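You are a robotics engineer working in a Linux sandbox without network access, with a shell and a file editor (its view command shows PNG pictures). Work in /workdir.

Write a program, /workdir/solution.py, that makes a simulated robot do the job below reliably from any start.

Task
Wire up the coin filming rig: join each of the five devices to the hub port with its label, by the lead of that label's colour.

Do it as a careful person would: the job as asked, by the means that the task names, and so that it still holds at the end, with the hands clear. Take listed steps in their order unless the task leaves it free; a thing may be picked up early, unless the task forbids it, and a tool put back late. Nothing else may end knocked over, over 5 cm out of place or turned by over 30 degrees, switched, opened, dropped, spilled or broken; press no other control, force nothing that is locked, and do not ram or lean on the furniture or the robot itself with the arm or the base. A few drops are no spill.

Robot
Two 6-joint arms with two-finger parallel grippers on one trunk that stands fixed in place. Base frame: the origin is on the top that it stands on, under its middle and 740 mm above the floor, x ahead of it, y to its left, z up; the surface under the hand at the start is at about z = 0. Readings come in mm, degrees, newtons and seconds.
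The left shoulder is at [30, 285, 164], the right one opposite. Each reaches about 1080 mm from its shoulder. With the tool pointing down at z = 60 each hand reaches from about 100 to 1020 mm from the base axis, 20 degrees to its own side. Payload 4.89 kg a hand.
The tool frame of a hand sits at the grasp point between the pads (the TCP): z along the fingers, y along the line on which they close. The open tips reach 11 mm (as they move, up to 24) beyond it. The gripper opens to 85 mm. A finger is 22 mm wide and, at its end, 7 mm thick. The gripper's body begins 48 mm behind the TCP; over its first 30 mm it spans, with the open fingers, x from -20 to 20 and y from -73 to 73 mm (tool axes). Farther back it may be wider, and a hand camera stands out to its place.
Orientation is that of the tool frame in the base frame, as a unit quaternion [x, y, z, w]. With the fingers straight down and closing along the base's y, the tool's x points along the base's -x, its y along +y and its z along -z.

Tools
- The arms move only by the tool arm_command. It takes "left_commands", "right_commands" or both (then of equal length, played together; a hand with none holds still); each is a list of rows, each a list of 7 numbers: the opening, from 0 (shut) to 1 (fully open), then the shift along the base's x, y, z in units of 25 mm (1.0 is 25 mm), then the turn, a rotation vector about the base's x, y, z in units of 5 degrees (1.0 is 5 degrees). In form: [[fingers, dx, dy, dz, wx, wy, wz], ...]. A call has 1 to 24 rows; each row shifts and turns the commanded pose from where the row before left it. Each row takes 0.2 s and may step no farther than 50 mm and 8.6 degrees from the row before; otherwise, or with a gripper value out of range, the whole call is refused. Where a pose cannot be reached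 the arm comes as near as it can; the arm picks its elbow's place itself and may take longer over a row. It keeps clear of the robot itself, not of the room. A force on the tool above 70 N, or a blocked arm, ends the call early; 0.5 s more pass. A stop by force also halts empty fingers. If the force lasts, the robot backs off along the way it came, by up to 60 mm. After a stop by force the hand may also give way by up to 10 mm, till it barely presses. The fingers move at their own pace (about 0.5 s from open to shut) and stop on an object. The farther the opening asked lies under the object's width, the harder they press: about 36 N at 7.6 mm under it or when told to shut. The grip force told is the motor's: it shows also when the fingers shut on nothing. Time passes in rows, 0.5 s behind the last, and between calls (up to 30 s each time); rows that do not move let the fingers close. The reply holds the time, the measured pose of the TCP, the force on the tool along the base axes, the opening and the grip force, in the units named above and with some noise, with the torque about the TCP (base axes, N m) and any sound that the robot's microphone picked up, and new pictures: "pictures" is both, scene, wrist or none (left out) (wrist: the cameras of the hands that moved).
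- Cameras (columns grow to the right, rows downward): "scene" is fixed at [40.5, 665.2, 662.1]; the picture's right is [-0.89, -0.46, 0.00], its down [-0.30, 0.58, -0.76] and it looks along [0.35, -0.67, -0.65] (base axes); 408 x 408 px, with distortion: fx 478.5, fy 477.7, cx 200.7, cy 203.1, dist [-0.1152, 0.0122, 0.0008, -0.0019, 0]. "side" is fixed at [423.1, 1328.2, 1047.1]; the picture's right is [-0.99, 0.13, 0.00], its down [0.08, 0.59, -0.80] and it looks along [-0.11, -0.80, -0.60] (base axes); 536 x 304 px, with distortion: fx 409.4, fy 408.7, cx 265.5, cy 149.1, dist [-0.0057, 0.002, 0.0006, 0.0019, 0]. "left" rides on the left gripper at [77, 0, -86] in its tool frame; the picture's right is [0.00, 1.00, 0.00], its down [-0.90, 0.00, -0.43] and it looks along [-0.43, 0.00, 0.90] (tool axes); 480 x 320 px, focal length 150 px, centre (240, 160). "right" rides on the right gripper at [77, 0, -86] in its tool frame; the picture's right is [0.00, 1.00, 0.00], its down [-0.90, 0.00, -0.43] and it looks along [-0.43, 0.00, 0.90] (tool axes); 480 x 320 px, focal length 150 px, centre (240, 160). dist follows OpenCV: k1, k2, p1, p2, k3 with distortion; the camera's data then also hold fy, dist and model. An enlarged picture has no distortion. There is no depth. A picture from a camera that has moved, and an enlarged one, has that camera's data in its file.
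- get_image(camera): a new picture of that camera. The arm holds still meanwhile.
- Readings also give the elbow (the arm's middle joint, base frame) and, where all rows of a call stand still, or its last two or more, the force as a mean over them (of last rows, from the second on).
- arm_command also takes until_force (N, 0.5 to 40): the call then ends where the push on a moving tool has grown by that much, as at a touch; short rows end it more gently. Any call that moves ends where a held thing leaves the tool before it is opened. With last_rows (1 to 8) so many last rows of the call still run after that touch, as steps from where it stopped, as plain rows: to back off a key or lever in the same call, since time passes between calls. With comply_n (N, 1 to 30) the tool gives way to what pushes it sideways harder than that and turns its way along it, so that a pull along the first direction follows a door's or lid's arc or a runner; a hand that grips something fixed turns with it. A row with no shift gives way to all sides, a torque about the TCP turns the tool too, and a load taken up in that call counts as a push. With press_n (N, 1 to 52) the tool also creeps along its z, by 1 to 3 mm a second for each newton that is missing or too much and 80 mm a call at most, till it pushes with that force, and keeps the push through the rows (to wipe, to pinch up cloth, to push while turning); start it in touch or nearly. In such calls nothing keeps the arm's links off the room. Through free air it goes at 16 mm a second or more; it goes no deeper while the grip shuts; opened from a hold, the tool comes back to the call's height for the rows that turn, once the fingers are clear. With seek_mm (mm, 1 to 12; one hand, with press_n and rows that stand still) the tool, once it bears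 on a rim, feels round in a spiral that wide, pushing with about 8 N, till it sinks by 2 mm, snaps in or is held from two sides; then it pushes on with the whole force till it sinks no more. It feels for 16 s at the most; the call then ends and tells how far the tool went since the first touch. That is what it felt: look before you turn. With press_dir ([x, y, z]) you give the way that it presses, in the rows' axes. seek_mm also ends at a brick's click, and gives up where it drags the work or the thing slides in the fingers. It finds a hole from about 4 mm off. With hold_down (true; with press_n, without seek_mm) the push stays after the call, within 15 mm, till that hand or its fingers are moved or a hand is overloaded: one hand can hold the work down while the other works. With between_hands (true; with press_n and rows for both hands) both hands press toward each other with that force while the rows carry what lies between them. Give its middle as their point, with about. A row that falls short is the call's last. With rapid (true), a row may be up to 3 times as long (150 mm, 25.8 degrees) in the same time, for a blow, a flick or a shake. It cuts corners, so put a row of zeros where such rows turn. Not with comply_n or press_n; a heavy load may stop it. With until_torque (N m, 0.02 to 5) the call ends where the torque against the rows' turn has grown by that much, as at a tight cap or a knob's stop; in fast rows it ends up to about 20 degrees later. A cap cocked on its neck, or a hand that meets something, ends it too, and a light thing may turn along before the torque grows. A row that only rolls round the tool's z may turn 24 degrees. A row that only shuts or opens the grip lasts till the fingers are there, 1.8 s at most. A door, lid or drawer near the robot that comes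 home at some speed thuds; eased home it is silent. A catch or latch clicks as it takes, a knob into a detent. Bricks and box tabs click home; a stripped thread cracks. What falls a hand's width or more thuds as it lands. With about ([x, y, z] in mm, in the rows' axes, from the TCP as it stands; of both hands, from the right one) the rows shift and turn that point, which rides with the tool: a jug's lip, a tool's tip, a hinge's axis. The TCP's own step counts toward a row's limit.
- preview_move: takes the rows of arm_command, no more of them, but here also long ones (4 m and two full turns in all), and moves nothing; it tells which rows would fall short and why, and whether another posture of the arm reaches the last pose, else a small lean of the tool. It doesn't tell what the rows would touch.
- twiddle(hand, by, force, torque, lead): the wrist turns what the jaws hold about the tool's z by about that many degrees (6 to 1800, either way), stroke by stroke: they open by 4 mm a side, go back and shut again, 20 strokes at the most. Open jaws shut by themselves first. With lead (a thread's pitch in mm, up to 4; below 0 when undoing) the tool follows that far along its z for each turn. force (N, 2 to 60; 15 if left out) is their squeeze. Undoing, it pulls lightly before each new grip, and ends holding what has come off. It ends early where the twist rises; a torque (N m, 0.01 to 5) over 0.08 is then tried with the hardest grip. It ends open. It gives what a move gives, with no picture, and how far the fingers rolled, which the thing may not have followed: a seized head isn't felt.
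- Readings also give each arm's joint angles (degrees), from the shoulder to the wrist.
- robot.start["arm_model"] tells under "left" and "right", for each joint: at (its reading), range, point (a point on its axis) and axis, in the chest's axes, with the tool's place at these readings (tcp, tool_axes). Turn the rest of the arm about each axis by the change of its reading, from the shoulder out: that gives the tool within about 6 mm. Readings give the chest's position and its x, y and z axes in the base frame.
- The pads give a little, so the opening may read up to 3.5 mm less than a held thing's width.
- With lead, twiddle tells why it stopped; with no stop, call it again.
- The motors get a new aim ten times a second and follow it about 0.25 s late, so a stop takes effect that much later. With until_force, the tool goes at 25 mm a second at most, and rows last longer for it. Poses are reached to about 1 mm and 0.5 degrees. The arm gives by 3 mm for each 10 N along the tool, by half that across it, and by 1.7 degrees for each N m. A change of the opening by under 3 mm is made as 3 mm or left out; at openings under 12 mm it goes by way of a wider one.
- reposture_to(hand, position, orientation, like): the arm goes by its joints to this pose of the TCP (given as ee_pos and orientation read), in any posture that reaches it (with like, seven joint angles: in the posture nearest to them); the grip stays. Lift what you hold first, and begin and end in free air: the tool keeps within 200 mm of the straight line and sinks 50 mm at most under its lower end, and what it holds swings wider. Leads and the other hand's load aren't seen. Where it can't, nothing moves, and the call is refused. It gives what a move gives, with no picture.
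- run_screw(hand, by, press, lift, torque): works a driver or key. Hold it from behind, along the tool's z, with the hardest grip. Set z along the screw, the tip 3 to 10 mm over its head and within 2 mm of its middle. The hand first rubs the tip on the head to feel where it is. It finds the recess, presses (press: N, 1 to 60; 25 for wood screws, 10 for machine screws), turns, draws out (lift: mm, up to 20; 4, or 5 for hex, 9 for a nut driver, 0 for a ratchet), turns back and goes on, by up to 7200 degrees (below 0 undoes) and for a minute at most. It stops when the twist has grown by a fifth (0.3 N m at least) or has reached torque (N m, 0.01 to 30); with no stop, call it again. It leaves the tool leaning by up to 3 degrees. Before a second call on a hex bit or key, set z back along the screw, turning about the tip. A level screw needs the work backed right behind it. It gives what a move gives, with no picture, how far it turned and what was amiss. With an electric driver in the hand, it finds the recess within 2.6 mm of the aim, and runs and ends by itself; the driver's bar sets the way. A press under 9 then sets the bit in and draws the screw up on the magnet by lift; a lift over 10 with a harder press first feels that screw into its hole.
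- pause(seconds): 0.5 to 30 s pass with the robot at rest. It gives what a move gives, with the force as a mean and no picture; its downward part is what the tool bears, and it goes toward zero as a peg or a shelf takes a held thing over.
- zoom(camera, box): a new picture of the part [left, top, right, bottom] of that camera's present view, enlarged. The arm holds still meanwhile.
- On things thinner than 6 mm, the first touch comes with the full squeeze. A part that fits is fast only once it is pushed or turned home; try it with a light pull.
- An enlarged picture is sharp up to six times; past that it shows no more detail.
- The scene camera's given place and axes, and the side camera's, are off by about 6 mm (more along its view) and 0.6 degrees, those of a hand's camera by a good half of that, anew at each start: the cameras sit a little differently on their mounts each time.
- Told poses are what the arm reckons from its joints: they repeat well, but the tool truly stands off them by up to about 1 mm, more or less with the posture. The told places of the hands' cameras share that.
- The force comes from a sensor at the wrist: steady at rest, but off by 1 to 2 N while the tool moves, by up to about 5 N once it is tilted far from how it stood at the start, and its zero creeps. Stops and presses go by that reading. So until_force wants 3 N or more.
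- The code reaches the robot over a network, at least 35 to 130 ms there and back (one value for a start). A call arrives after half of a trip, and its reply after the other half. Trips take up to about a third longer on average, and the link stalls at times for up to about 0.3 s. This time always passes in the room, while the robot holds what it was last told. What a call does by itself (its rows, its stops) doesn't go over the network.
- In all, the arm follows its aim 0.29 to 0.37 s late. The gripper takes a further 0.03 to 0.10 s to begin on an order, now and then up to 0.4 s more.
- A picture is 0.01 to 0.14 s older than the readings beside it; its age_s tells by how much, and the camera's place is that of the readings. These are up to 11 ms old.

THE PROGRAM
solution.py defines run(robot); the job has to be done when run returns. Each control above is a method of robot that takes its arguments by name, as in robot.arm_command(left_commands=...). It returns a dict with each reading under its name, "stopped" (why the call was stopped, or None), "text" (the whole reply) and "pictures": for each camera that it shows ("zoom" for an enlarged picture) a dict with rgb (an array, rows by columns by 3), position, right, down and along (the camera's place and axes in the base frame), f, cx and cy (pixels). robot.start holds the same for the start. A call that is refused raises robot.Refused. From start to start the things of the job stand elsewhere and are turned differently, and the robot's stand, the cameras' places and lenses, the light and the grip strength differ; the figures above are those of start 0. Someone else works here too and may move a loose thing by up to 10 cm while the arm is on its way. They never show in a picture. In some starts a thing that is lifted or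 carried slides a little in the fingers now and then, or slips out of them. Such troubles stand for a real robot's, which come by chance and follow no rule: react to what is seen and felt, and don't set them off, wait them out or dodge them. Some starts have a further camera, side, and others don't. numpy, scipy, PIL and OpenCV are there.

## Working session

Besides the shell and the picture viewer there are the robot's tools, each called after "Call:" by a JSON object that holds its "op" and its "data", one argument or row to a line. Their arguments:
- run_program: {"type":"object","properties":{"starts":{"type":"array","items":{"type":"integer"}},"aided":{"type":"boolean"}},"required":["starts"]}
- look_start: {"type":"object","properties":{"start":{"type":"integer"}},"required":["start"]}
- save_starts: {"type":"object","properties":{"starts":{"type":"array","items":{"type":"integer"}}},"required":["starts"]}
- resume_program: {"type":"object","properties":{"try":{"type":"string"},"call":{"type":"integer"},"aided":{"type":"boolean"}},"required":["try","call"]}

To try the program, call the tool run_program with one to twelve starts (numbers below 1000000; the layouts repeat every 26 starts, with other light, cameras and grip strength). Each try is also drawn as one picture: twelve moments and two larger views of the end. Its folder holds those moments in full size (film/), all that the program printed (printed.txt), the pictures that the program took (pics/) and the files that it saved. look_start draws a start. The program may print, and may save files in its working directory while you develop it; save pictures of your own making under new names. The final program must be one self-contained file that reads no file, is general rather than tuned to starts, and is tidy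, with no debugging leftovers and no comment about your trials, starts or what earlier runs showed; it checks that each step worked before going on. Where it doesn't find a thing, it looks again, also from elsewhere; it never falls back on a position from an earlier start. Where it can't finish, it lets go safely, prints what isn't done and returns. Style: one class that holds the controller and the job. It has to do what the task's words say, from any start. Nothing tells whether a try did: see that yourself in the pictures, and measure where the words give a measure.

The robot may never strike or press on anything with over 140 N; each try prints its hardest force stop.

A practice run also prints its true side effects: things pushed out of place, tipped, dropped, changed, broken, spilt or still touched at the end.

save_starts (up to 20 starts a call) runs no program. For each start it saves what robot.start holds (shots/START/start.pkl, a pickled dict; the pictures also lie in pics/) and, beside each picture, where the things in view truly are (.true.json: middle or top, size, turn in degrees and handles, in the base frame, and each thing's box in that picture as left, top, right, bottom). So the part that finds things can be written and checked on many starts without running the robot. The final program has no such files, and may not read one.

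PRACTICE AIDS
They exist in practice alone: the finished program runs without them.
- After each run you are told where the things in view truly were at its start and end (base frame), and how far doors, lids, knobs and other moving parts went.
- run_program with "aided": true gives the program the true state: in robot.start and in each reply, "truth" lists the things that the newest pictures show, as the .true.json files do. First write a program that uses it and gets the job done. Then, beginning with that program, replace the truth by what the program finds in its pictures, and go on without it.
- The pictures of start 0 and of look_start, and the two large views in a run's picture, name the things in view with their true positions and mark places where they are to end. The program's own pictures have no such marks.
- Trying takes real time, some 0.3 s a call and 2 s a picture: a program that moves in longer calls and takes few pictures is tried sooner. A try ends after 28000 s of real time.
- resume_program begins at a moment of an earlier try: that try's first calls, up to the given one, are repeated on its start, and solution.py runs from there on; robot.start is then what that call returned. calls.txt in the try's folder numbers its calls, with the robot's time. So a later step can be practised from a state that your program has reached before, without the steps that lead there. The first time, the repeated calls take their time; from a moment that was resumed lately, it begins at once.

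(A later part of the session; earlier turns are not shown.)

```bash
cd /workdir; cat src/a_head.py src/b_geom.py src/b_move.py
```

```text
"""Wire up the coin filming rig.

Each of the five leads goes from the hub port with its colour to the device with the same label.
Everything is found with the hand cameras. Lengths are in mm, angles in degrees, forces in N.

A pose is [x, y, z, yaw, roll, pitch]. A plug's pose is that of the middle of its housing, a
box's that of the middle of its front at port height; their x axis is the way a plug goes in.
A hand's pose is that of the point between its fingertips; with no roll and pitch the fingers
point straight down, and its camera rides behind it.
"""
from types import SimpleNamespace

import cv2
import numpy as np
from scipy import ndimage
from scipy.optimize import least_squares
from scipy.spatial.distance import cdist
from scipy.spatial.transform import Rotation

HANDS = ("left", "right")
OTHER = {"left": "right", "right": "left"}
SIDE = {"left": 1, "right": -1}
DOWN = np.diag([-1.0, 1.0, -1.0])       # tool axes of a hand with no yaw, roll or pitch
FINGERTIP = 23.6                        # beyond the TCP, with the fingers nearly shut
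BENCH = (480, 620)                      # how far ahead and to each side leads are looked for

# Plugs: housing width, rounding of its edges, length of the metal tip.
PLUGS = {"yellow": (12, 3.0, 10), "red": (12, 3.0, 14), "blue": (17, 1.3, 9),
         "white": (20, 1.3, 9), "green": (16, 1.3, 13)}
COLOURS = tuple(PLUGS)
HOUSING_LENGTH, HOUSING_HEIGHT = 26, 12
CORD, LEAD = 5, 480                     # thickness and length of a lead
PITCHES = (-25, -20, -15, -11, -8, -6, -4, -2, 0)      # of a hand that takes a plug to its port
CEILING = 140                           # how high a lead is carried at most
FINGER_GAP = 3.5                        # between a housing and each open finger
HUES = {"yellow": 48, "red": 5, "blue": 213, "green": 122}
HUE_SPREAD = {"yellow": 17, "red": 17, "blue": 35, "green": 40}
LEAST_RELIEF = {"yellow": 0.14, "red": 0.2, "blue": 0.15, "white": 0.17, "green": 0.12}

# How far a plug's pose may be off a guess: along, across, up, yaw, roll, pitch.
LYING = np.array([5, 5, 0.3, 15, 1, 1])
LOOSE = np.array([5, 5, 2, 15, 8, 5])
HELD = np.array([3, 0.3, 2, 0.7, 1, 4])
SEATED = np.array([5, 2, 0.1, 4, 1, 1])

# Boxes: name, half the width, usual distance along the row from the hub, and the block that holds
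# what stands on it (from and to behind the front, half the width, from and to what height).
BOXES = {"yellow": ("ring light", 45, 360, (57, 84, 52, 60, 252)),
         "red": ("microphone", 40, 260, (48, 90, 20, 60, 193)),
         "blue": ("microscope", 43, 160, (22, 98, 20, 60, 211)),
         "hub": ("hub", 100, 0, (55, 95, 90, 60, 70)),
         "white": ("monitor", 65, -190, (62, 92, 74, 60, 182)),
         "green": ("video camera", 45, -330, (20, 98, 35, 178, 221))}
BOX_DEPTH, BOX_HEIGHT = 100, 60
PORT_HEIGHT, PORT_PITCH = 26, 38
PLATE, LABEL, LABEL_RISE = (30, 20.4), (34, 14), 20.4

# The room: walls, from the front of the row at the hub, and the camera mast between the arms.
BACK_WALL, SIDE_WALL = 310, -590
MAST_FOOT, MAST = ([-150, -45, 0], [55, 45, 110]), ([-250, -30, 0], [10, 30, 1000])
MARGIN, LEAST_ROOM = 18, 5              # what an arm keeps from everything: on its way, at work

# The arms: foot of the left one, height of the shoulder, lengths of the links, sideways offset of
# the wrist, and the limits of the joints from the foot out.
FOOT, SHOULDER = np.array([60.0, 420.0, 0.0]), 164
UPPER_ARM, FOREARM, WRIST_LINK, HAND_LENGTH, WRIST_OFFSET = 425, 392, 100, 242, 134
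JOINT_LIMITS = np.array([[-165, 165], [-90, 107], [12, 156], [-60, 265], [12, 165], [-172, 172]])
FOLD = 117.3                            # the elbow folds by this and a third of the next joint at most

# Balls that cover a hand, in the tool frame: x, y, z, radius. The first four are the fingers.
HAND_BALLS = np.array([
    [0, -13, 12, 11], [0, 13, 12, 11], [0, -17, -8, 13], [0, 17, -8, 13],
    [0, -34, -27, 12], [0, 34, -27, 12], [0, -44, -47, 12], [0, 44, -47, 12],
    [0, -52, -68, 14], [0, 52, -68, 14], [0, 0, -36, 19], [0, 0, -62, 30],
    [0, 0, -105, 41], [0, 0, -135, 39], [0, 0, -165, 39], [0, 0, -195, 42],
    [80, -14, -98, 24], [80, 14, -98, 24], [50, 0, -125, 25], [-44, 0, -93, 12], [-44, 0, -110, 12]])


class Wiring:
    """The controller of both arms and the job that they do."""

    def __init__(self, robot):
        self.robot = robot
        self.state = robot.start
        self.heard, self.in_doubt, self.idle = "", False, 0
        self.boxes, self.slots = {}, {}
        self.calibrated, self.filled, self.ajar = set(), set(), set()
        self.misses, self.pressed, self.random = [], [], np.random.default_rng(0)
        self.bench = np.array([365.0, 60.0])
        self.pose = {hand: self.measured(hand) for hand in HANDS}
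        self.opening = {hand: 85.0 for hand in HANDS}
        self.mount_error = {hand: np.zeros(6) for hand in HANDS}
        self.mount_place, self.mount_axes = {}, {}
        for hand in HANDS:
            picture = robot.start["pictures"][hand]
            axes = np.array([picture["right"], picture["down"], picture["along"]], float)
            tool = Rotation.from_quat(self.state[hand + "_orientation"]).as_matrix()
            self.mount_place[hand] = axes @ np.subtract(picture["position"], self.state[hand + "_ee_pos"])
            self.mount_axes[hand] = axes @ tool

    # ------------------------------------------------------------------ poses

    @staticmethod
    def shift(x=0.0, y=0.0, z=0.0, yaw=0.0, roll=0.0, pitch=0.0):
        return np.array([x, y, z, yaw, roll, pitch], float)

    @staticmethod
    def axes(pose):
        angles = np.array(pose, float)[..., 3:]
        turns = Rotation.from_euler("ZXY", angles.reshape(-1, 3), degrees=True)
        return turns.as_matrix().reshape(*angles.shape, 3)

    @staticmethod
    def as_pose(point, axes, yaw_near=0.0):
        turns = Rotation.from_matrix(axes.reshape(-1, 3, 3))
        angles = turns.as_euler("ZXY", degrees=True).reshape(axes.shape[:-1])
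        angles[..., 0] += 360 * np.round((yaw_near - angles[..., 0]) / 360)
        return np.concatenate([point, angles], -1)

    def place(self, points, pose):
        """Points given in the frame of a pose, in the base frame."""
        return np.asarray(points, float) @ self.axes(pose).T + np.asarray(pose, float)[:3]

    def beside(self, pose, offset):
        """The pose that has this offset, itself a pose, in the frame of another."""
        pose, offset, axes = np.asarray(pose), np.asarray(offset), self.axes(pose)
        return self.as_pose(pose[..., :3] + (axes @ offset[..., :3, None])[..., 0],
                            axes @ self.axes(offset), pose[..., 3] + offset[..., 3])

    def offset(self, pose, other):
        """Another pose in the frame of this one."""
        axes = self.axes(pose)
        return self.as_pose(np.subtract(other[:3], pose[:3]) @ axes, axes.T @ self.axes(other))

    def tool(self, poses):
        """The TCP and the tool axes of hand poses."""
        axes = self.axes(poses) @ DOWN
        return np.asarray(poses, float)[..., :3] - FINGERTIP * axes[..., 2], axes

    def measured(self, hand, yaw_near=0.0):
        axes = Rotation.from_quat(self.state[hand + "_orientation"]).as_matrix()
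        return self.as_pose(self.state[hand + "_ee_pos"] + FINGERTIP * axes[:, 2], axes @ DOWN, yaw_near)

    # ------------------------------------------------------------------ keeping clear

    def arm(self, hand, poses):
        """For hand poses: balls that cover the arm, their radii, and its joint angles.

        The right arm is the mirror image of the left. The angles are NaN out of reach.
        """
        mirror = np.array([1, SIDE[hand], 1])
        tcp, axes = self.tool(np.atleast_2d(poses) * [*mirror, SIDE[hand], SIDE[hand], 1])
        up, shoulder = np.array([0.0, 0.0, 1.0]), FOOT + [0, 0, SHOULDER]
        wrist = tcp - HAND_LENGTH * axes[..., 2]
        with np.errstate(invalid="ignore", divide="ignore"):
            x, y, z = (wrist - shoulder).T
            radius = np.sqrt(x ** 2 + y ** 2 - WRIST_OFFSET ** 2)
            pan = np.arctan2(y, x) + np.arctan2(WRIST_OFFSET, radius)
            out = np.c_[np.cos(pan), np.sin(pan), 0 * pan]
            across = np.cross(up, out)
            bend = np.arccos(-np.sum(axes[..., 2] * across, 1))
            link = np.cross(axes[..., 2], across) / np.sin(bend)[:, None]
            slope = np.arctan2(np.sum(link * out, 1), link[:, 2])
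            radius, z = radius - WRIST_LINK * np.sin(slope), z - WRIST_LINK * np.cos(slope)
            elbow = np.arccos((radius ** 2 + z ** 2 - UPPER_ARM ** 2 - FOREARM ** 2)
                              / (2 * UPPER_ARM * FOREARM))
            lift = np.arctan2(radius, z) - np.arctan2(FOREARM * np.sin(elbow),
                                                      UPPER_ARM + FOREARM * np.cos(elbow))
        spin = np.arctan2(-np.sum(link * axes[..., 1], 1), -np.sum(link * axes[..., 0], 1))
        joints = np.degrees(np.c_[-pan, lift, elbow, lift + elbow + np.pi / 2 - slope, bend, spin])
        top = shoulder + UPPER_ARM * (np.sin(lift)[:, None] * out + np.cos(lift)[:, None] * up)
        knee = wrist - WRIST_LINK * link
        tubes = [(FOOT + 60 * up + 0 * out, shoulder + 0 * out, 2, 70),
                 (shoulder - 70 * across, shoulder - 145 * across, 2, 66),
                 (shoulder - 138 * across, top - 138 * across, 9, 56),
                 (top - 145 * across, top, 3, 66),
                 (top - 7 * across, knee + 127 * across, 9, 46),
                 (knee + 145 * across, knee - 15 * across, 4, 47),
                 (knee, wrist + 15 * link, 3, 47),
                 (wrist, wrist - 15 * axes[..., 2], 2, 47)]
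        balls = [tcp[:, None] + np.einsum("nij,kj->nki", axes, HAND_BALLS[:, :3])]
        balls += [np.linspace(a, b, count, axis=1) for a, b, count, _ in tubes]
        radii = np.concatenate([HAND_BALLS[:, 3]] + [[size] * count for _, _, count, size in tubes])
        return np.concatenate(balls, 1) * mirror, radii, joints

    def clearance(self, hand, poses, other, touching=None):
        """How far the arm keeps from everything at each pose, with the other hand at its own pose.

        Several poses of the other hand give a row for each. The fingers may touch the bench, and
        the box named by touching. A degree to a joint's limit counts as 3 mm, out of reach as -100.
        """
        balls, radii, joints = self.arm(hand, poses)
        play = np.c_[joints - JOINT_LIMITS[:, 0], JOINT_LIMITS[:, 1] - joints,
                     FOLD + joints[:, 3] / 3 - joints[:, 2]].min(1)
        unwound = np.abs(joints[:, 5] - joints[:, 0] - SIDE[hand] * np.atleast_2d(poses)[:, 3]) < 150
        allowed = unwound & (play > 0)
        balls = balls[allowed]
        x, y, z = np.moveaxis(balls, 2, 0)
        hand_part, foot = slice(len(HAND_BALLS)), slice(len(HAND_BALLS), len(HAND_BALLS) + 2)
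        lowest = z + 5
        lowest[:, :4] = lowest[:, foot] = 1000
        gaps = [lowest, self.bench[0] + BACK_WALL - x, y - self.bench[1] - SIDE_WALL]

        def block(local, low, high):
            return np.linalg.norm(local - np.clip(local, low, high), axis=2)

        for name, box in self.boxes.items():
            _, half, _, (front, back, top_half, bottom, top) = BOXES[name]
            local = (balls - [*box[:2], 0]) @ self.axes(box)
            low = block(local, [0, -half, 0], [BOX_DEPTH, half, BOX_HEIGHT])
            low[:, :4] += 30 * (name == touching)
            gaps += [low, block(local, [front, -top_half, bottom], [back, top_half, top])]
        gaps += [block(balls, *MAST_FOOT), block(balls, *MAST)]
        own = slice(foot.start, foot.start + 13)
        inner = np.linalg.norm(balls[:, hand_part, None] - balls[:, None, own], axis=3) - radii[own]
        gaps = np.min(gaps, 0)
        gaps[:, hand_part] = np.minimum(gaps[:, hand_part], inner.min(2))
        others, sizes, _ = self.arm(OTHER[hand], other)
        sizes += 10
        sizes[own] += 14
        rooms = np.full((len(others), len(allowed)), -100.0)
        for room, centres in zip(rooms, others):
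            apart = (cdist(balls.reshape(-1, 3), centres) - sizes).min(1).reshape(gaps.shape)
            room[allowed] = np.minimum((np.minimum(gaps, apart) - radii).min(1), 2 + 3 * play[allowed])
        return rooms if np.ndim(other) > 1 else rooms[0]
    def way(self, poses, step=25.0, turn=7.0):
        """Poses at even steps along the straight pieces between these."""
        way = [np.asarray(poses[0], float)]
        for a, b in zip(poses, poses[1:]):
            (tcp_a, tcp_b), (axes_a, axes_b) = self.tool([a, b])
            angle = max(np.degrees(Rotation.from_matrix(axes_b @ axes_a.T).magnitude()),
                        np.linalg.norm(np.subtract(b, a)[3:]))
            count = int(np.ceil(max(np.linalg.norm(tcp_b - tcp_a) / step, angle / turn, 1)))
            way += list(np.linspace(a, b, count + 1)[1:])
        return np.array(way)

    def route(self, hand, start, goal, other, ceiling=400, margin=MARGIN, rounds=1):
        """Waypoints from start to goal that keep the arm clear, or None."""
        ends = self.clearance(hand, [start, goal], other)
        if ends[1] < 0:
            return None

        def is_clear(*poses):
            way = self.way(poses)
            wanted = np.minimum.reduce([
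                np.full(len(way), margin),
                ends[0] - 2 + 0.1 * np.linalg.norm(way[:, :3] - start[:3], axis=1),
                ends[1] - 2 + 0.1 * np.linalg.norm(way[:, :3] - goal[:3], axis=1)])
            return (self.clearance(hand, way, other) >= wanted).all()

        if is_clear(start, goal):
            return [goal]
        # Two trees of clear ways grow through random stops, from the start and from the goal.
        random, trees = np.random.default_rng(0), ([[start]], [[goal]])
        for _ in range(rounds):
            stops = start + random.uniform(size=(200, 6)) * (goal - start)
            stops += random.uniform(size=(200, 1)) * random.normal(0, [100, 100, 0, 20, 0, 5], (200, 6))
            stops[:, 2] = random.uniform(60, ceiling, 200)
            stops = stops[self.clearance(hand, stops, other) > margin]
            for stop in stops[np.argsort(cdist(stops, [start, goal]).sum(1))]:
                ways = []
                for tree in trees:
                    nearest = sorted(tree[1:], key=lambda way: np.linalg.norm(way[-1] - stop))[:2]
                    way = next((way for way in tree[:1] + nearest if is_clear(way[-1], stop)), None)
                    if way:
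                        ways.append(way)
                        tree.append(way + [stop])
                if len(ways) == 2:
                    return ways[0][1:] + [stop] + ways[1][::-1]
        return None

    # ------------------------------------------------------------------ moving

    def play(self, ways, **options):
        """Send each hand along its poses, one to a row. Gives False if that ended early."""
        length = max(map(len, ways.values()))
        for first in range(0, length, 24):
            commands = {}
            for hand, way in ways.items():
                way = [self.pose[hand]] + [way[min(k, len(way) - 1)]
                                           for k in range(first, min(first + 24, length))]
                tcp, axes = self.tool(way)
                turns = Rotation.from_matrix(axes[1:] @ axes[:-1].transpose(0, 2, 1))
                commands[hand + "_commands"] = np.c_[
                    np.full(len(way) - 1, self.opening[hand] / 85), np.diff(tcp, axis=0) / 25,
                    turns.as_rotvec(degrees=True) / 5].tolist()
                self.pose[hand] = np.array(way[-1], float)
            self.state = self.robot.arm_command(**commands, pictures="none", **options)
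            self.heard += str(self.state.get("heard", ""))
            short = any("out of reach" in key for key in self.state)
            if self.state["stopped"] or short or "press_n" in options:
                for hand in ways:
                    self.pose[hand] = self.measured(hand, self.pose[hand][3])
                return False
        return True

    def eased(self, hand, points, step):
        """Rows through these waypoints that slow down at each."""
        rows, last = [], self.pose[hand]
        for point in points:
            if np.abs(point - last).max() > 0.01:
                way = self.way([last, point], step)
                rows += [*way[1:-1], 0.7 * point + 0.3 * way[-2], point]
            last = point
        return rows + [last]

    def move(self, hand, *points, step=40.0, **options):
        """Move a hand through free air, straight from waypoint to waypoint."""
        if not self.play({hand: self.eased(hand, points, step)}, **options):
            raise RuntimeError(f"the {hand} arm was stopped on its way ({self.state['stopped']})")

    def travel(self, hand, goal, ceiling=400, **options):
        """Move a hand to a pose by a way that is clear."""
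        if np.abs(goal - self.pose[hand]).max() < 0.1:
            return
        for margin, rounds in ((MARGIN, 1), (10, 1), (LEAST_ROOM, 4), (0, 8)):
            points = self.route(hand, self.pose[hand], goal, self.pose[OTHER[hand]], ceiling, margin, rounds)
            if points is not None:
                return self.move(hand, *points, **options)
        raise RuntimeError(f"the {hand} arm has no clear way")

    def settle(self, hand, goal):
        """Move a hand to a pose nearby and take out what it then still stands off."""
        self.move(hand, goal, step=15.0)
        error = goal - self.measured(hand, goal[3])
        if np.abs(error[:3]).max() > 0.25:
            self.move(hand, self.pose[hand] + np.clip(error, -2, 2))

    def grip(self, hand, opening):
        """Set the fingers and give the opening that they reach."""
        self.opening[hand] = opening
        self.play({hand: [self.pose[hand]] * 3})
        return self.state[hand + "_opening"]

    def move_both(self, goals):
        """Move both hands straight, each within its own half of the bench."""
        if not self.play({hand: self.eased(hand, goals[hand], 40.0) for hand in goals}):
            raise RuntimeError(f"an arm was stopped on its way ({self.state['stopped']})")

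    @staticmethod
    def home(hand, pitch=0.0):
        """The pose from which a hand looks over its half of the bench."""
        return np.array([270 - 1.5 * pitch, 286 * SIDE[hand], 246, 0, 0, pitch])

    @staticmethod
    def parking(hand):
        """Poses in which a hand is out of the other one's way."""
        return np.array([[x, y * SIDE[hand], z, 0, 0, 0] for x, y, z
                         in ((270, 286, 246), (380, 340, 340), (560, 300, 400), (330, 640, 330))], float)
```

```bash
cd /workdir; cat src/c_vision.py
```

```text
    # ------------------------------------------------------------------ pictures

    def zoom(self, hand, middle, width):
        """An enlarged picture of a hand camera; middle and width are in pixels of the whole view."""
        whole = self.robot.start["pictures"][hand]["rgb"].shape[1::-1]
        size = np.array([3, 2]) * int(np.clip(width, whole[0] / 6 + 1, whole[0]) / 3)
        corner = np.clip(np.asarray(middle) - size / 2, 0, whole - size).astype(int)
        reply = self.robot.zoom(camera=hand, box=[*corner.tolist(), *(corner + size).tolist()])
        return self.view(hand, reply["pictures"]["zoom"], self.state[hand + "_ee_pos"])

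    def look(self, hand, point, span):
        """An enlarged picture that is about span mm wide at this point."""
        whole = dict(self.robot.start["pictures"][hand])
        tool = Rotation.from_quat(self.state[hand + "_orientation"]).as_matrix()
        whole["right"], whole["down"], whole["along"] = self.mount_axes[hand] @ tool.T
        view = self.view(hand, whole, self.state[hand + "_ee_pos"])
        point = np.asarray(point, float)[:3]
        return self.zoom(hand, self.project(view, point), span / self.pixel_size(view, point))

    def view(self, hand, picture, tcp):
        """A picture of a hand camera together with where that camera truly was."""
        view = SimpleNamespace(
            hand=hand, tcp=np.array(tcp, float), rgb=picture["rgb"].astype(np.float32),
            told=np.array([picture["right"], picture["down"], picture["along"]], float),
            f=picture["f"], centre=np.array([picture["cx"], picture["cy"]], float))
        return self.mounted(view, self.mount_error[hand])

    def mounted(self, view, error):
        """Place a view's camera, given the shift and turn of the camera on its mount."""
        view.eye = view.tcp + (self.mount_place[view.hand] + error[:3]) @ view.told
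        view.axes = Rotation.from_rotvec(error[3:], degrees=True).as_matrix() @ view.told
        return view

    @staticmethod
    def project(view, points):
        ahead = (points - view.eye) @ view.axes.T
        return view.centre + view.f * ahead[..., :2] / np.maximum(ahead[..., 2:], 1.0)

    @staticmethod
    def pixel_size(view, points):
        """Millimetres per pixel at these points."""
        return (points - view.eye) @ view.axes[2] / view.f

    @staticmethod
    def sample(image, pixels):
        """Interpolated values of a one-channel image; NaN outside it."""
        return ndimage.map_coordinates(image, [pixels[..., 1] - 0.5, pixels[..., 0] - 0.5],
                                       order=1, cval=np.nan)

    def colour_at(self, view, points):
        pixels = self.project(view, points)
        return np.stack([self.sample(view.rgb[..., k], pixels) for k in range(3)], -1)

    def edges(self, image, pixels, normals, reach):
        """The steepest fall of the image along each normal: its pixel and how far it falls."""
        steps = np.arange(-reach - 1.5, reach + 1.6, 0.5)
        profile = self.sample(image, pixels[:, None] + steps[:, None] * normals[:, None])
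        fall = ndimage.gaussian_filter1d(profile[:, :-2] - profile[:, 2:], 1.2, axis=1)
        fall = np.where(np.isnan(fall).any(1, keepdims=True), 0.0, fall)
        steps = steps[1:-1]
        peak = 1 + np.argmax((fall * np.exp(-0.5 * (steps / (reach + 1)) ** 2))[:, 1:-1], 1)
        before, top, after = (fall[np.arange(len(peak)), peak + k] for k in (-1, 0, 1))
        between = 0.5 * (before - after) / np.minimum(before - 2 * top + after, -1e-9)
        offset = steps[peak] + 0.5 * np.clip(between, -1, 1)
        return pixels + offset[:, None] * normals, top

    # ------------------------------------------------------------------ finding ports

    @staticmethod
    def port_outline(offsets):
        """Points on the rims of the plates and labels of a box, and their outward normals."""
        points, normals = [], []
        for offset in offsets:
            for (width, height), rise in ((PLATE, 0), (LABEL, LABEL_RISE)):
                for sign in (-1, 1):
                    for t in np.linspace(3 - width / 2, width / 2 - 3, 10):
                        points.append([0, offset + t, rise + sign * height / 2])
                        normals.append([0, 0, sign])
                    for t in np.linspace(3 - height / 2, height / 2 - 3, 6):
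                        points.append([0, offset + sign * width / 2, rise + t])
                        normals.append([0, sign, 0])
        return np.array(points, float), np.array(normals, float)

    def fit_ports(self, view, pose, offsets):
        """Fit a box's pose to the rims of its plates and labels.

        Gives the pose, the share of the rims that was seen, and the edges it rests on.
        """
        image = np.log(view.rgb.max(2) + 25)
        rim, outward = self.port_outline(offsets)
        pose, height_doubt = np.array(pose, float), 0.02 if view.hand in self.calibrated else 8
        for reach in (2.5, 1.5, 1.0, 0.7):
            pixels = self.project(view, self.place(rim, pose))
            along = self.project(view, self.place(rim + np.cross(outward, [1, 0, 0]), pose))
            normals = (along - pixels)[:, ::-1] * [1, -1]
            out = self.project(view, self.place(rim + outward, pose)) - pixels
            normals *= (np.sign(np.sum(normals * out, 1)) /
                        np.maximum(np.linalg.norm(normals, axis=1), 1e-9))[:, None]
            scale = max(self.pixel_size(view, pose[:3]), 0.1)
            found, fall = self.edges(image, pixels, normals, max(reach / scale, 1.5))
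            seen = fall > 0.05
            if seen.sum() < 20:
                return pose, 0.0, None
            edges = (rim[seen], found[seen], normals[seen])

            def misfit(free):
                return np.r_[self.rim_misfit(view, [*free, 0, 0], *edges),
                             (free[2] - PORT_HEIGHT) / height_doubt]

            fit = least_squares(misfit, pose[:4], loss="soft_l1", f_scale=0.4)
            pose[:4] = fit.x
        close = np.abs(fit.fun[:-1]) < max(0.9, 0.45 / scale)
        return pose, close.sum() / len(rim), tuple(part[close] for part in edges)

    def rim_misfit(self, view, pose, rim, found, normals):
        return np.sum((self.project(view, self.place(rim, pose)) - found) * normals, 1)

    def label_colour(self, view, port):
        """The colour of a port's label, judged against the grey plate under it."""
        spots = np.array([[0, t, z] for t in np.linspace(-12, 12, 9) for z in (-5, -4, 4, 5)])
        label = self.colour_at(view, self.place(spots + [0, 0, LABEL_RISE], port))
        plate = self.colour_at(view, self.place(spots * [1, 1, 1.6], port))
        tint = np.median(np.nan_to_num(label), 0) / (np.median(np.nan_to_num(plate), 0) + 1)
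        return self.colour_name(tint)

    @staticmethod
    def colour_name(rgb):
        hue, saturation, _ = cv2.cvtColor(np.float32(rgb)[None, None], cv2.COLOR_RGB2HSV)[0, 0]
        if saturation < 0.28:
            return "white"
        return min(HUES, key=lambda colour: abs((hue - HUES[colour] + 180) % 360 - 180))

    def spot_ports(self, view):
        """All ports in a view, as (quality, colour, pose): a light plate under a label, on black."""
        image = cv2.GaussianBlur(np.log(view.rgb.max(2) + 25), (0, 0), 0.8)
        spots = np.mgrid[220:520:1.5, -640:640:2.5, PORT_HEIGHT:PORT_HEIGHT + 1].reshape(3, -1).T
        spots = spots[np.isfinite(self.sample(image, self.project(view, spots)))]
        level = [self.sample(image, self.project(view, spots + [0, y, z]))
                 for y, z in ((0, 8), (0, 16), (-14, -15), (14, -15), (0, 30.5))]
        spots = spots[np.minimum(*level[:2]) - np.maximum(np.minimum(*level[2:4]), level[4]) > 0.2]
        rim, outward = self.port_outline([0])
        probes = np.vstack([rim[::2] - 1.8 * outward[::2], rim[::2] + 1.8 * outward[::2]])
        yaws = np.arange(-48, 49, 8)
        scores = np.zeros((len(yaws), len(spots)))
        for score, yaw in zip(scores, yaws):
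            values = self.sample(image, self.project(
                view, spots[:, None] + self.place(probes, [0, 0, 0, yaw, 0, 0])))
            step = np.nan_to_num(np.subtract(*np.split(values, 2, axis=1)))
            score[:] = np.clip(step, -0.3, 0.3).mean(1)
        ports = []
        while len(spots) and scores.max() > 0.13:
            turn, best = np.unravel_index(scores.argmax(), scores.shape)
            pose, quality, _ = self.fit_ports(view, [*spots[best], yaws[turn], 0, 0], [0])
            if quality > 0.7:
                ports.append((quality, self.label_colour(view, pose), pose))
            scores[:, np.linalg.norm(spots - spots[best], axis=1) < 22] = 0
        return ports

    # ------------------------------------------------------------------ finding plugs

    @staticmethod
    def likeness(rgb, colour):
        """An image that is high where a picture shows this colour."""
        red, green, blue = np.moveaxis(rgb, 2, 0)
        if colour == "white":
            return 0.7 * np.log(rgb.min(2) + 25)
        excess = {"red": red - green, "yellow": np.minimum(red, green) - blue,
                  "blue": blue - red, "green": green - np.maximum(red, blue)}[colour]
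        return excess / (rgb.max(2) + 25)

    def outline(self, view, colour, pose):
        """Points along the outline of a plug's housing, in the plug's frame, and their normals.

        The points lie on the box that is left of the housing without its rounding.
        """
        width, rounding, _ = PLUGS[colour]
        half = np.array([HOUSING_LENGTH, width, HOUSING_HEIGHT]) / 2 - rounding
        corners = half * (np.indices((2, 2, 2)).reshape(3, -1).T * 2 - 1)
        pixels = self.project(view, self.place(corners, pose))
        hull = cv2.convexHull(pixels.astype(np.float32), returnPoints=False)[:, 0]
        points, normals = [], []
        for a, b in zip(hull, np.roll(hull, -1)):
            along = pixels[b] - pixels[a]
            length = np.linalg.norm(along) + 1e-9
            count = int(length * self.pixel_size(view, pose[:3]) / 1.2) + 1
            for share in (np.arange(count) + 0.5) / count:
                points.append(corners[a] + share * (corners[b] - corners[a]))
                normals.append([along[1] / length, -along[0] / length])
        points, normals = np.array(points), np.array(normals)
        sleeve = self.place(np.linspace([-13, 0, 0], [-30, 0, 0], 12), pose)
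        rims = self.rim_pixels(view, colour, pose, points, normals)
        apart = np.linalg.norm(rims[:, None] - self.project(view, sleeve), axis=2).min(1)
        free = apart * self.pixel_size(view, pose[:3]) > 4.2
        return points[free], normals[free]

    def rim_pixels(self, view, colour, pose, points, normals):
        points = self.place(points, pose)
        rounding = PLUGS[colour][1] / self.pixel_size(view, points)
        return self.project(view, points) + rounding[:, None] * normals

    def fit_plug(self, views, colour, pose, doubt, reaches=(3.0, 2.0, 1.2, 0.8)):
        """Fit a plug's pose to its outline. Gives the pose and the share of the outline seen.

        doubt tells how far the pose may be off: along, across and over the plug, then in yaw,
        roll and pitch.
        """
        images = [np.maximum(self.likeness(view.rgb, colour), 0) for view in views]
        guess, change = np.array(pose, float), np.zeros(6)

        def changed(change):
            return np.r_[self.place(change[:3] * doubt[:3], guess),
                         guess[3:] + change[3:] * doubt[3:]]

        for reach in reaches:
            pose, edges, total = changed(change), [], 0
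            for view, image in zip(views, images):
                points, normals = self.outline(view, colour, pose)
                scale = max(self.pixel_size(view, pose[:3]), 0.1)
                found, fall = self.edges(image, self.rim_pixels(view, colour, pose, points, normals),
                                         normals, max(reach / scale, 1.5))
                seen = fall > 0.02
                edges.append((view, points[seen], normals[seen], found[seen], 0.12 + 0.4 * scale))
                total += len(points)

            def misfit(change):
                pose = changed(change)
                return np.concatenate([
                    np.sum((self.rim_pixels(view, colour, pose, points, normals) - found) * normals, 1)
                    * self.pixel_size(view, guess[:3]) / noise
                    for view, points, normals, found, noise in edges])

            change = least_squares(lambda free: np.r_[np.arcsinh(misfit(free) / reach), free / reach * 2],
                                   change, xtol=1e-3).x
        return changed(change), np.sum(np.abs(misfit(change)) < 2.5) / max(total, 1)

    def chart(self, views):
        """Where views from one place show each lead on the bench: maps with a cell per mm."""
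        cells = np.moveaxis(np.mgrid[0:BENCH[0], -BENCH[1]:BENCH[1], 6:7][..., 0], 0, -1)
        chart = SimpleNamespace(views=views, seen=np.zeros(cells.shape[:2], bool),
                                masks={colour: np.zeros(cells.shape[:2], bool) for colour in COLOURS})
        bare = cells[..., 0] < self.bench[0] + 15
        for name, box in self.boxes.items():
            local = (cells - box[:3]) @ self.axes(box)
            bare &= (local[..., 0] < -1) | (np.abs(local[..., 1]) > BOXES[name][1] + 12)
        for view in views:
            pixels = np.float32(self.project(view, cells) - 0.5)
            seen = (pixels > 0).all(2) & (pixels < 2 * self.middle(view) - 1).all(2)
            if not seen.any():
                continue
            part = ndimage.find_objects(seen.astype(int))[0]
            seen = seen[part] & bare[part]
            chart.seen[part] |= seen
            flat = cv2.remap(view.rgb, pixels[part], None, cv2.INTER_LINEAR,
                             borderMode=cv2.BORDER_REFLECT)
            flat = cv2.GaussianBlur(flat, (0, 0), 0.7)
            hue, saturation, _ = cv2.split(cv2.cvtColor(flat, cv2.COLOR_RGB2HSV))
            for colour in COLOURS:
                level = self.likeness(flat, colour)
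                level -= level.min()
                relief = level - cv2.medianBlur(np.uint8(np.minimum(level * 150, 255)), 71) / 150
                if colour == "white":
                    relief *= saturation < 0.33
                else:
                    relief *= np.abs((hue - HUES[colour] + 180) % 360 - 180) < HUE_SPREAD[colour]
                least = np.maximum(LEAST_RELIEF[colour], 0.45 * cv2.dilate(relief, np.ones((7, 7))))
                chart.masks[colour][part] |= seen & (relief > least)
        return chart

    @staticmethod
    def widened(chart, charts):
        """A chart with what it doesn't show filled in from others."""
        masks, seen = chart.masks, chart.seen
        for other in charts:
            masks = {colour: mask | (other.masks[colour] & ~seen) for colour, mask in masks.items()}
            seen = seen | other.seen
        return SimpleNamespace(views=chart.views, masks=masks, seen=seen)

    @staticmethod
    def middle(view):
        return np.array(view.rgb.shape[1::-1]) / 2

    @staticmethod
    def lookup(mask, points):
        """The values of a chart's map under these points; 0 off the chart."""
        cells = np.moveaxis(points[..., :2] + [0, BENCH[1]], -1, 0)
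        return ndimage.map_coordinates(np.asarray(mask, np.float32), cells, order=1)

    def spot_plugs(self, chart, colour):
        """All plugs of a colour that lie on a chart, as (quality, pose)."""
        width, mask = PLUGS[colour][0], chart.masks[colour]
        depth = ndimage.distance_transform_edt(ndimage.binary_closing(mask, iterations=2))
        cores = np.argwhere((depth > 4) & (depth > cv2.dilate(depth, np.ones((5, 5))) - 1))
        spots = np.c_[cores - [0, BENCH[1]], np.full(len(cores), 6.0)][::2]
        yaws = np.arange(-180, 180, 8)
        turns = self.axes([[0, 0, 0, yaw, 0, 0] for yaw in yaws])

        def share(image, alongs, acrosses):
            offsets = np.array([[s, t, 0] for s in alongs for t in acrosses], float)
            points = spots[:, None, None] + np.einsum("tij,nj->tni", turns, offsets)
            return self.lookup(image, points).mean(2)

        housing = share(mask, range(-11, 12, 2), np.linspace(1.5 - width / 2, width / 2 - 1.5, 4))
        flanks = share(mask, range(-12, 13, 4), (-width / 2 - 6, width / 2 + 6))
        neck = share(mask, (-21, -25), (-7, 7)) + share(mask, (21, 25), (-7, 7))
        tail, nose = share(mask, range(-28, -16, 2), (0,)), share(mask, range(20, 32, 2), (0,))
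        scores = (housing - flanks - 0.3 * neck + 0.4 * (tail - nose)) * (housing > 0.7) * (tail > 0.3)
        plugs = []
        while len(spots) and scores.max() > 0.75:
            best, turn = np.unravel_index(scores.argmax(), scores.shape)
            view = min(chart.views, key=lambda view: np.max(
                np.abs(self.project(view, spots[best]) / self.middle(view) - 1)))
            pose, quality = self.fit_plug([view], colour, [*spots[best], yaws[turn], 0, 0], LYING)
            if quality > 0.45:
                plugs.append((quality + scores.max(), pose))
            apart = np.abs((spots - spots[best]) @ turns[turn])
            scores[(apart[:, 0] < 26) & (apart[:, 1] < width)] = 0
        return plugs

    def trace(self, chart, colour, plug):
        """Poses every 5 mm along the lead behind a plug, as far as a chart shows it, over small gaps."""
        ridge = cv2.GaussianBlur(np.float32(chart.masks[colour]), (0, 0), 1.5)
        behind = np.outer(np.arange(-2, -50, -2), [1, 0, 0])
        poses = [self.beside(self.shift(*plug[:2], 6, plug[3]), self.shift(-20))]
        while len(poses) < 110:
            turns = [poses[-1] + self.shift(yaw=yaw) for yaw in (0, -4, 4, -9, 9, -15, 15, -22, 22)]
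            near, far = np.split(self.lookup(ridge, np.array([self.place(behind, turn) for turn in turns])), 2, 1)
            shares = near.mean(1) if near.mean(1).max() > 0.25 else 0.7 * far.mean(1)
            if shares.max() < 0.25:
                break
            poses.append(self.beside(turns[shares.argmax()], self.shift(-5)))
        return poses
```

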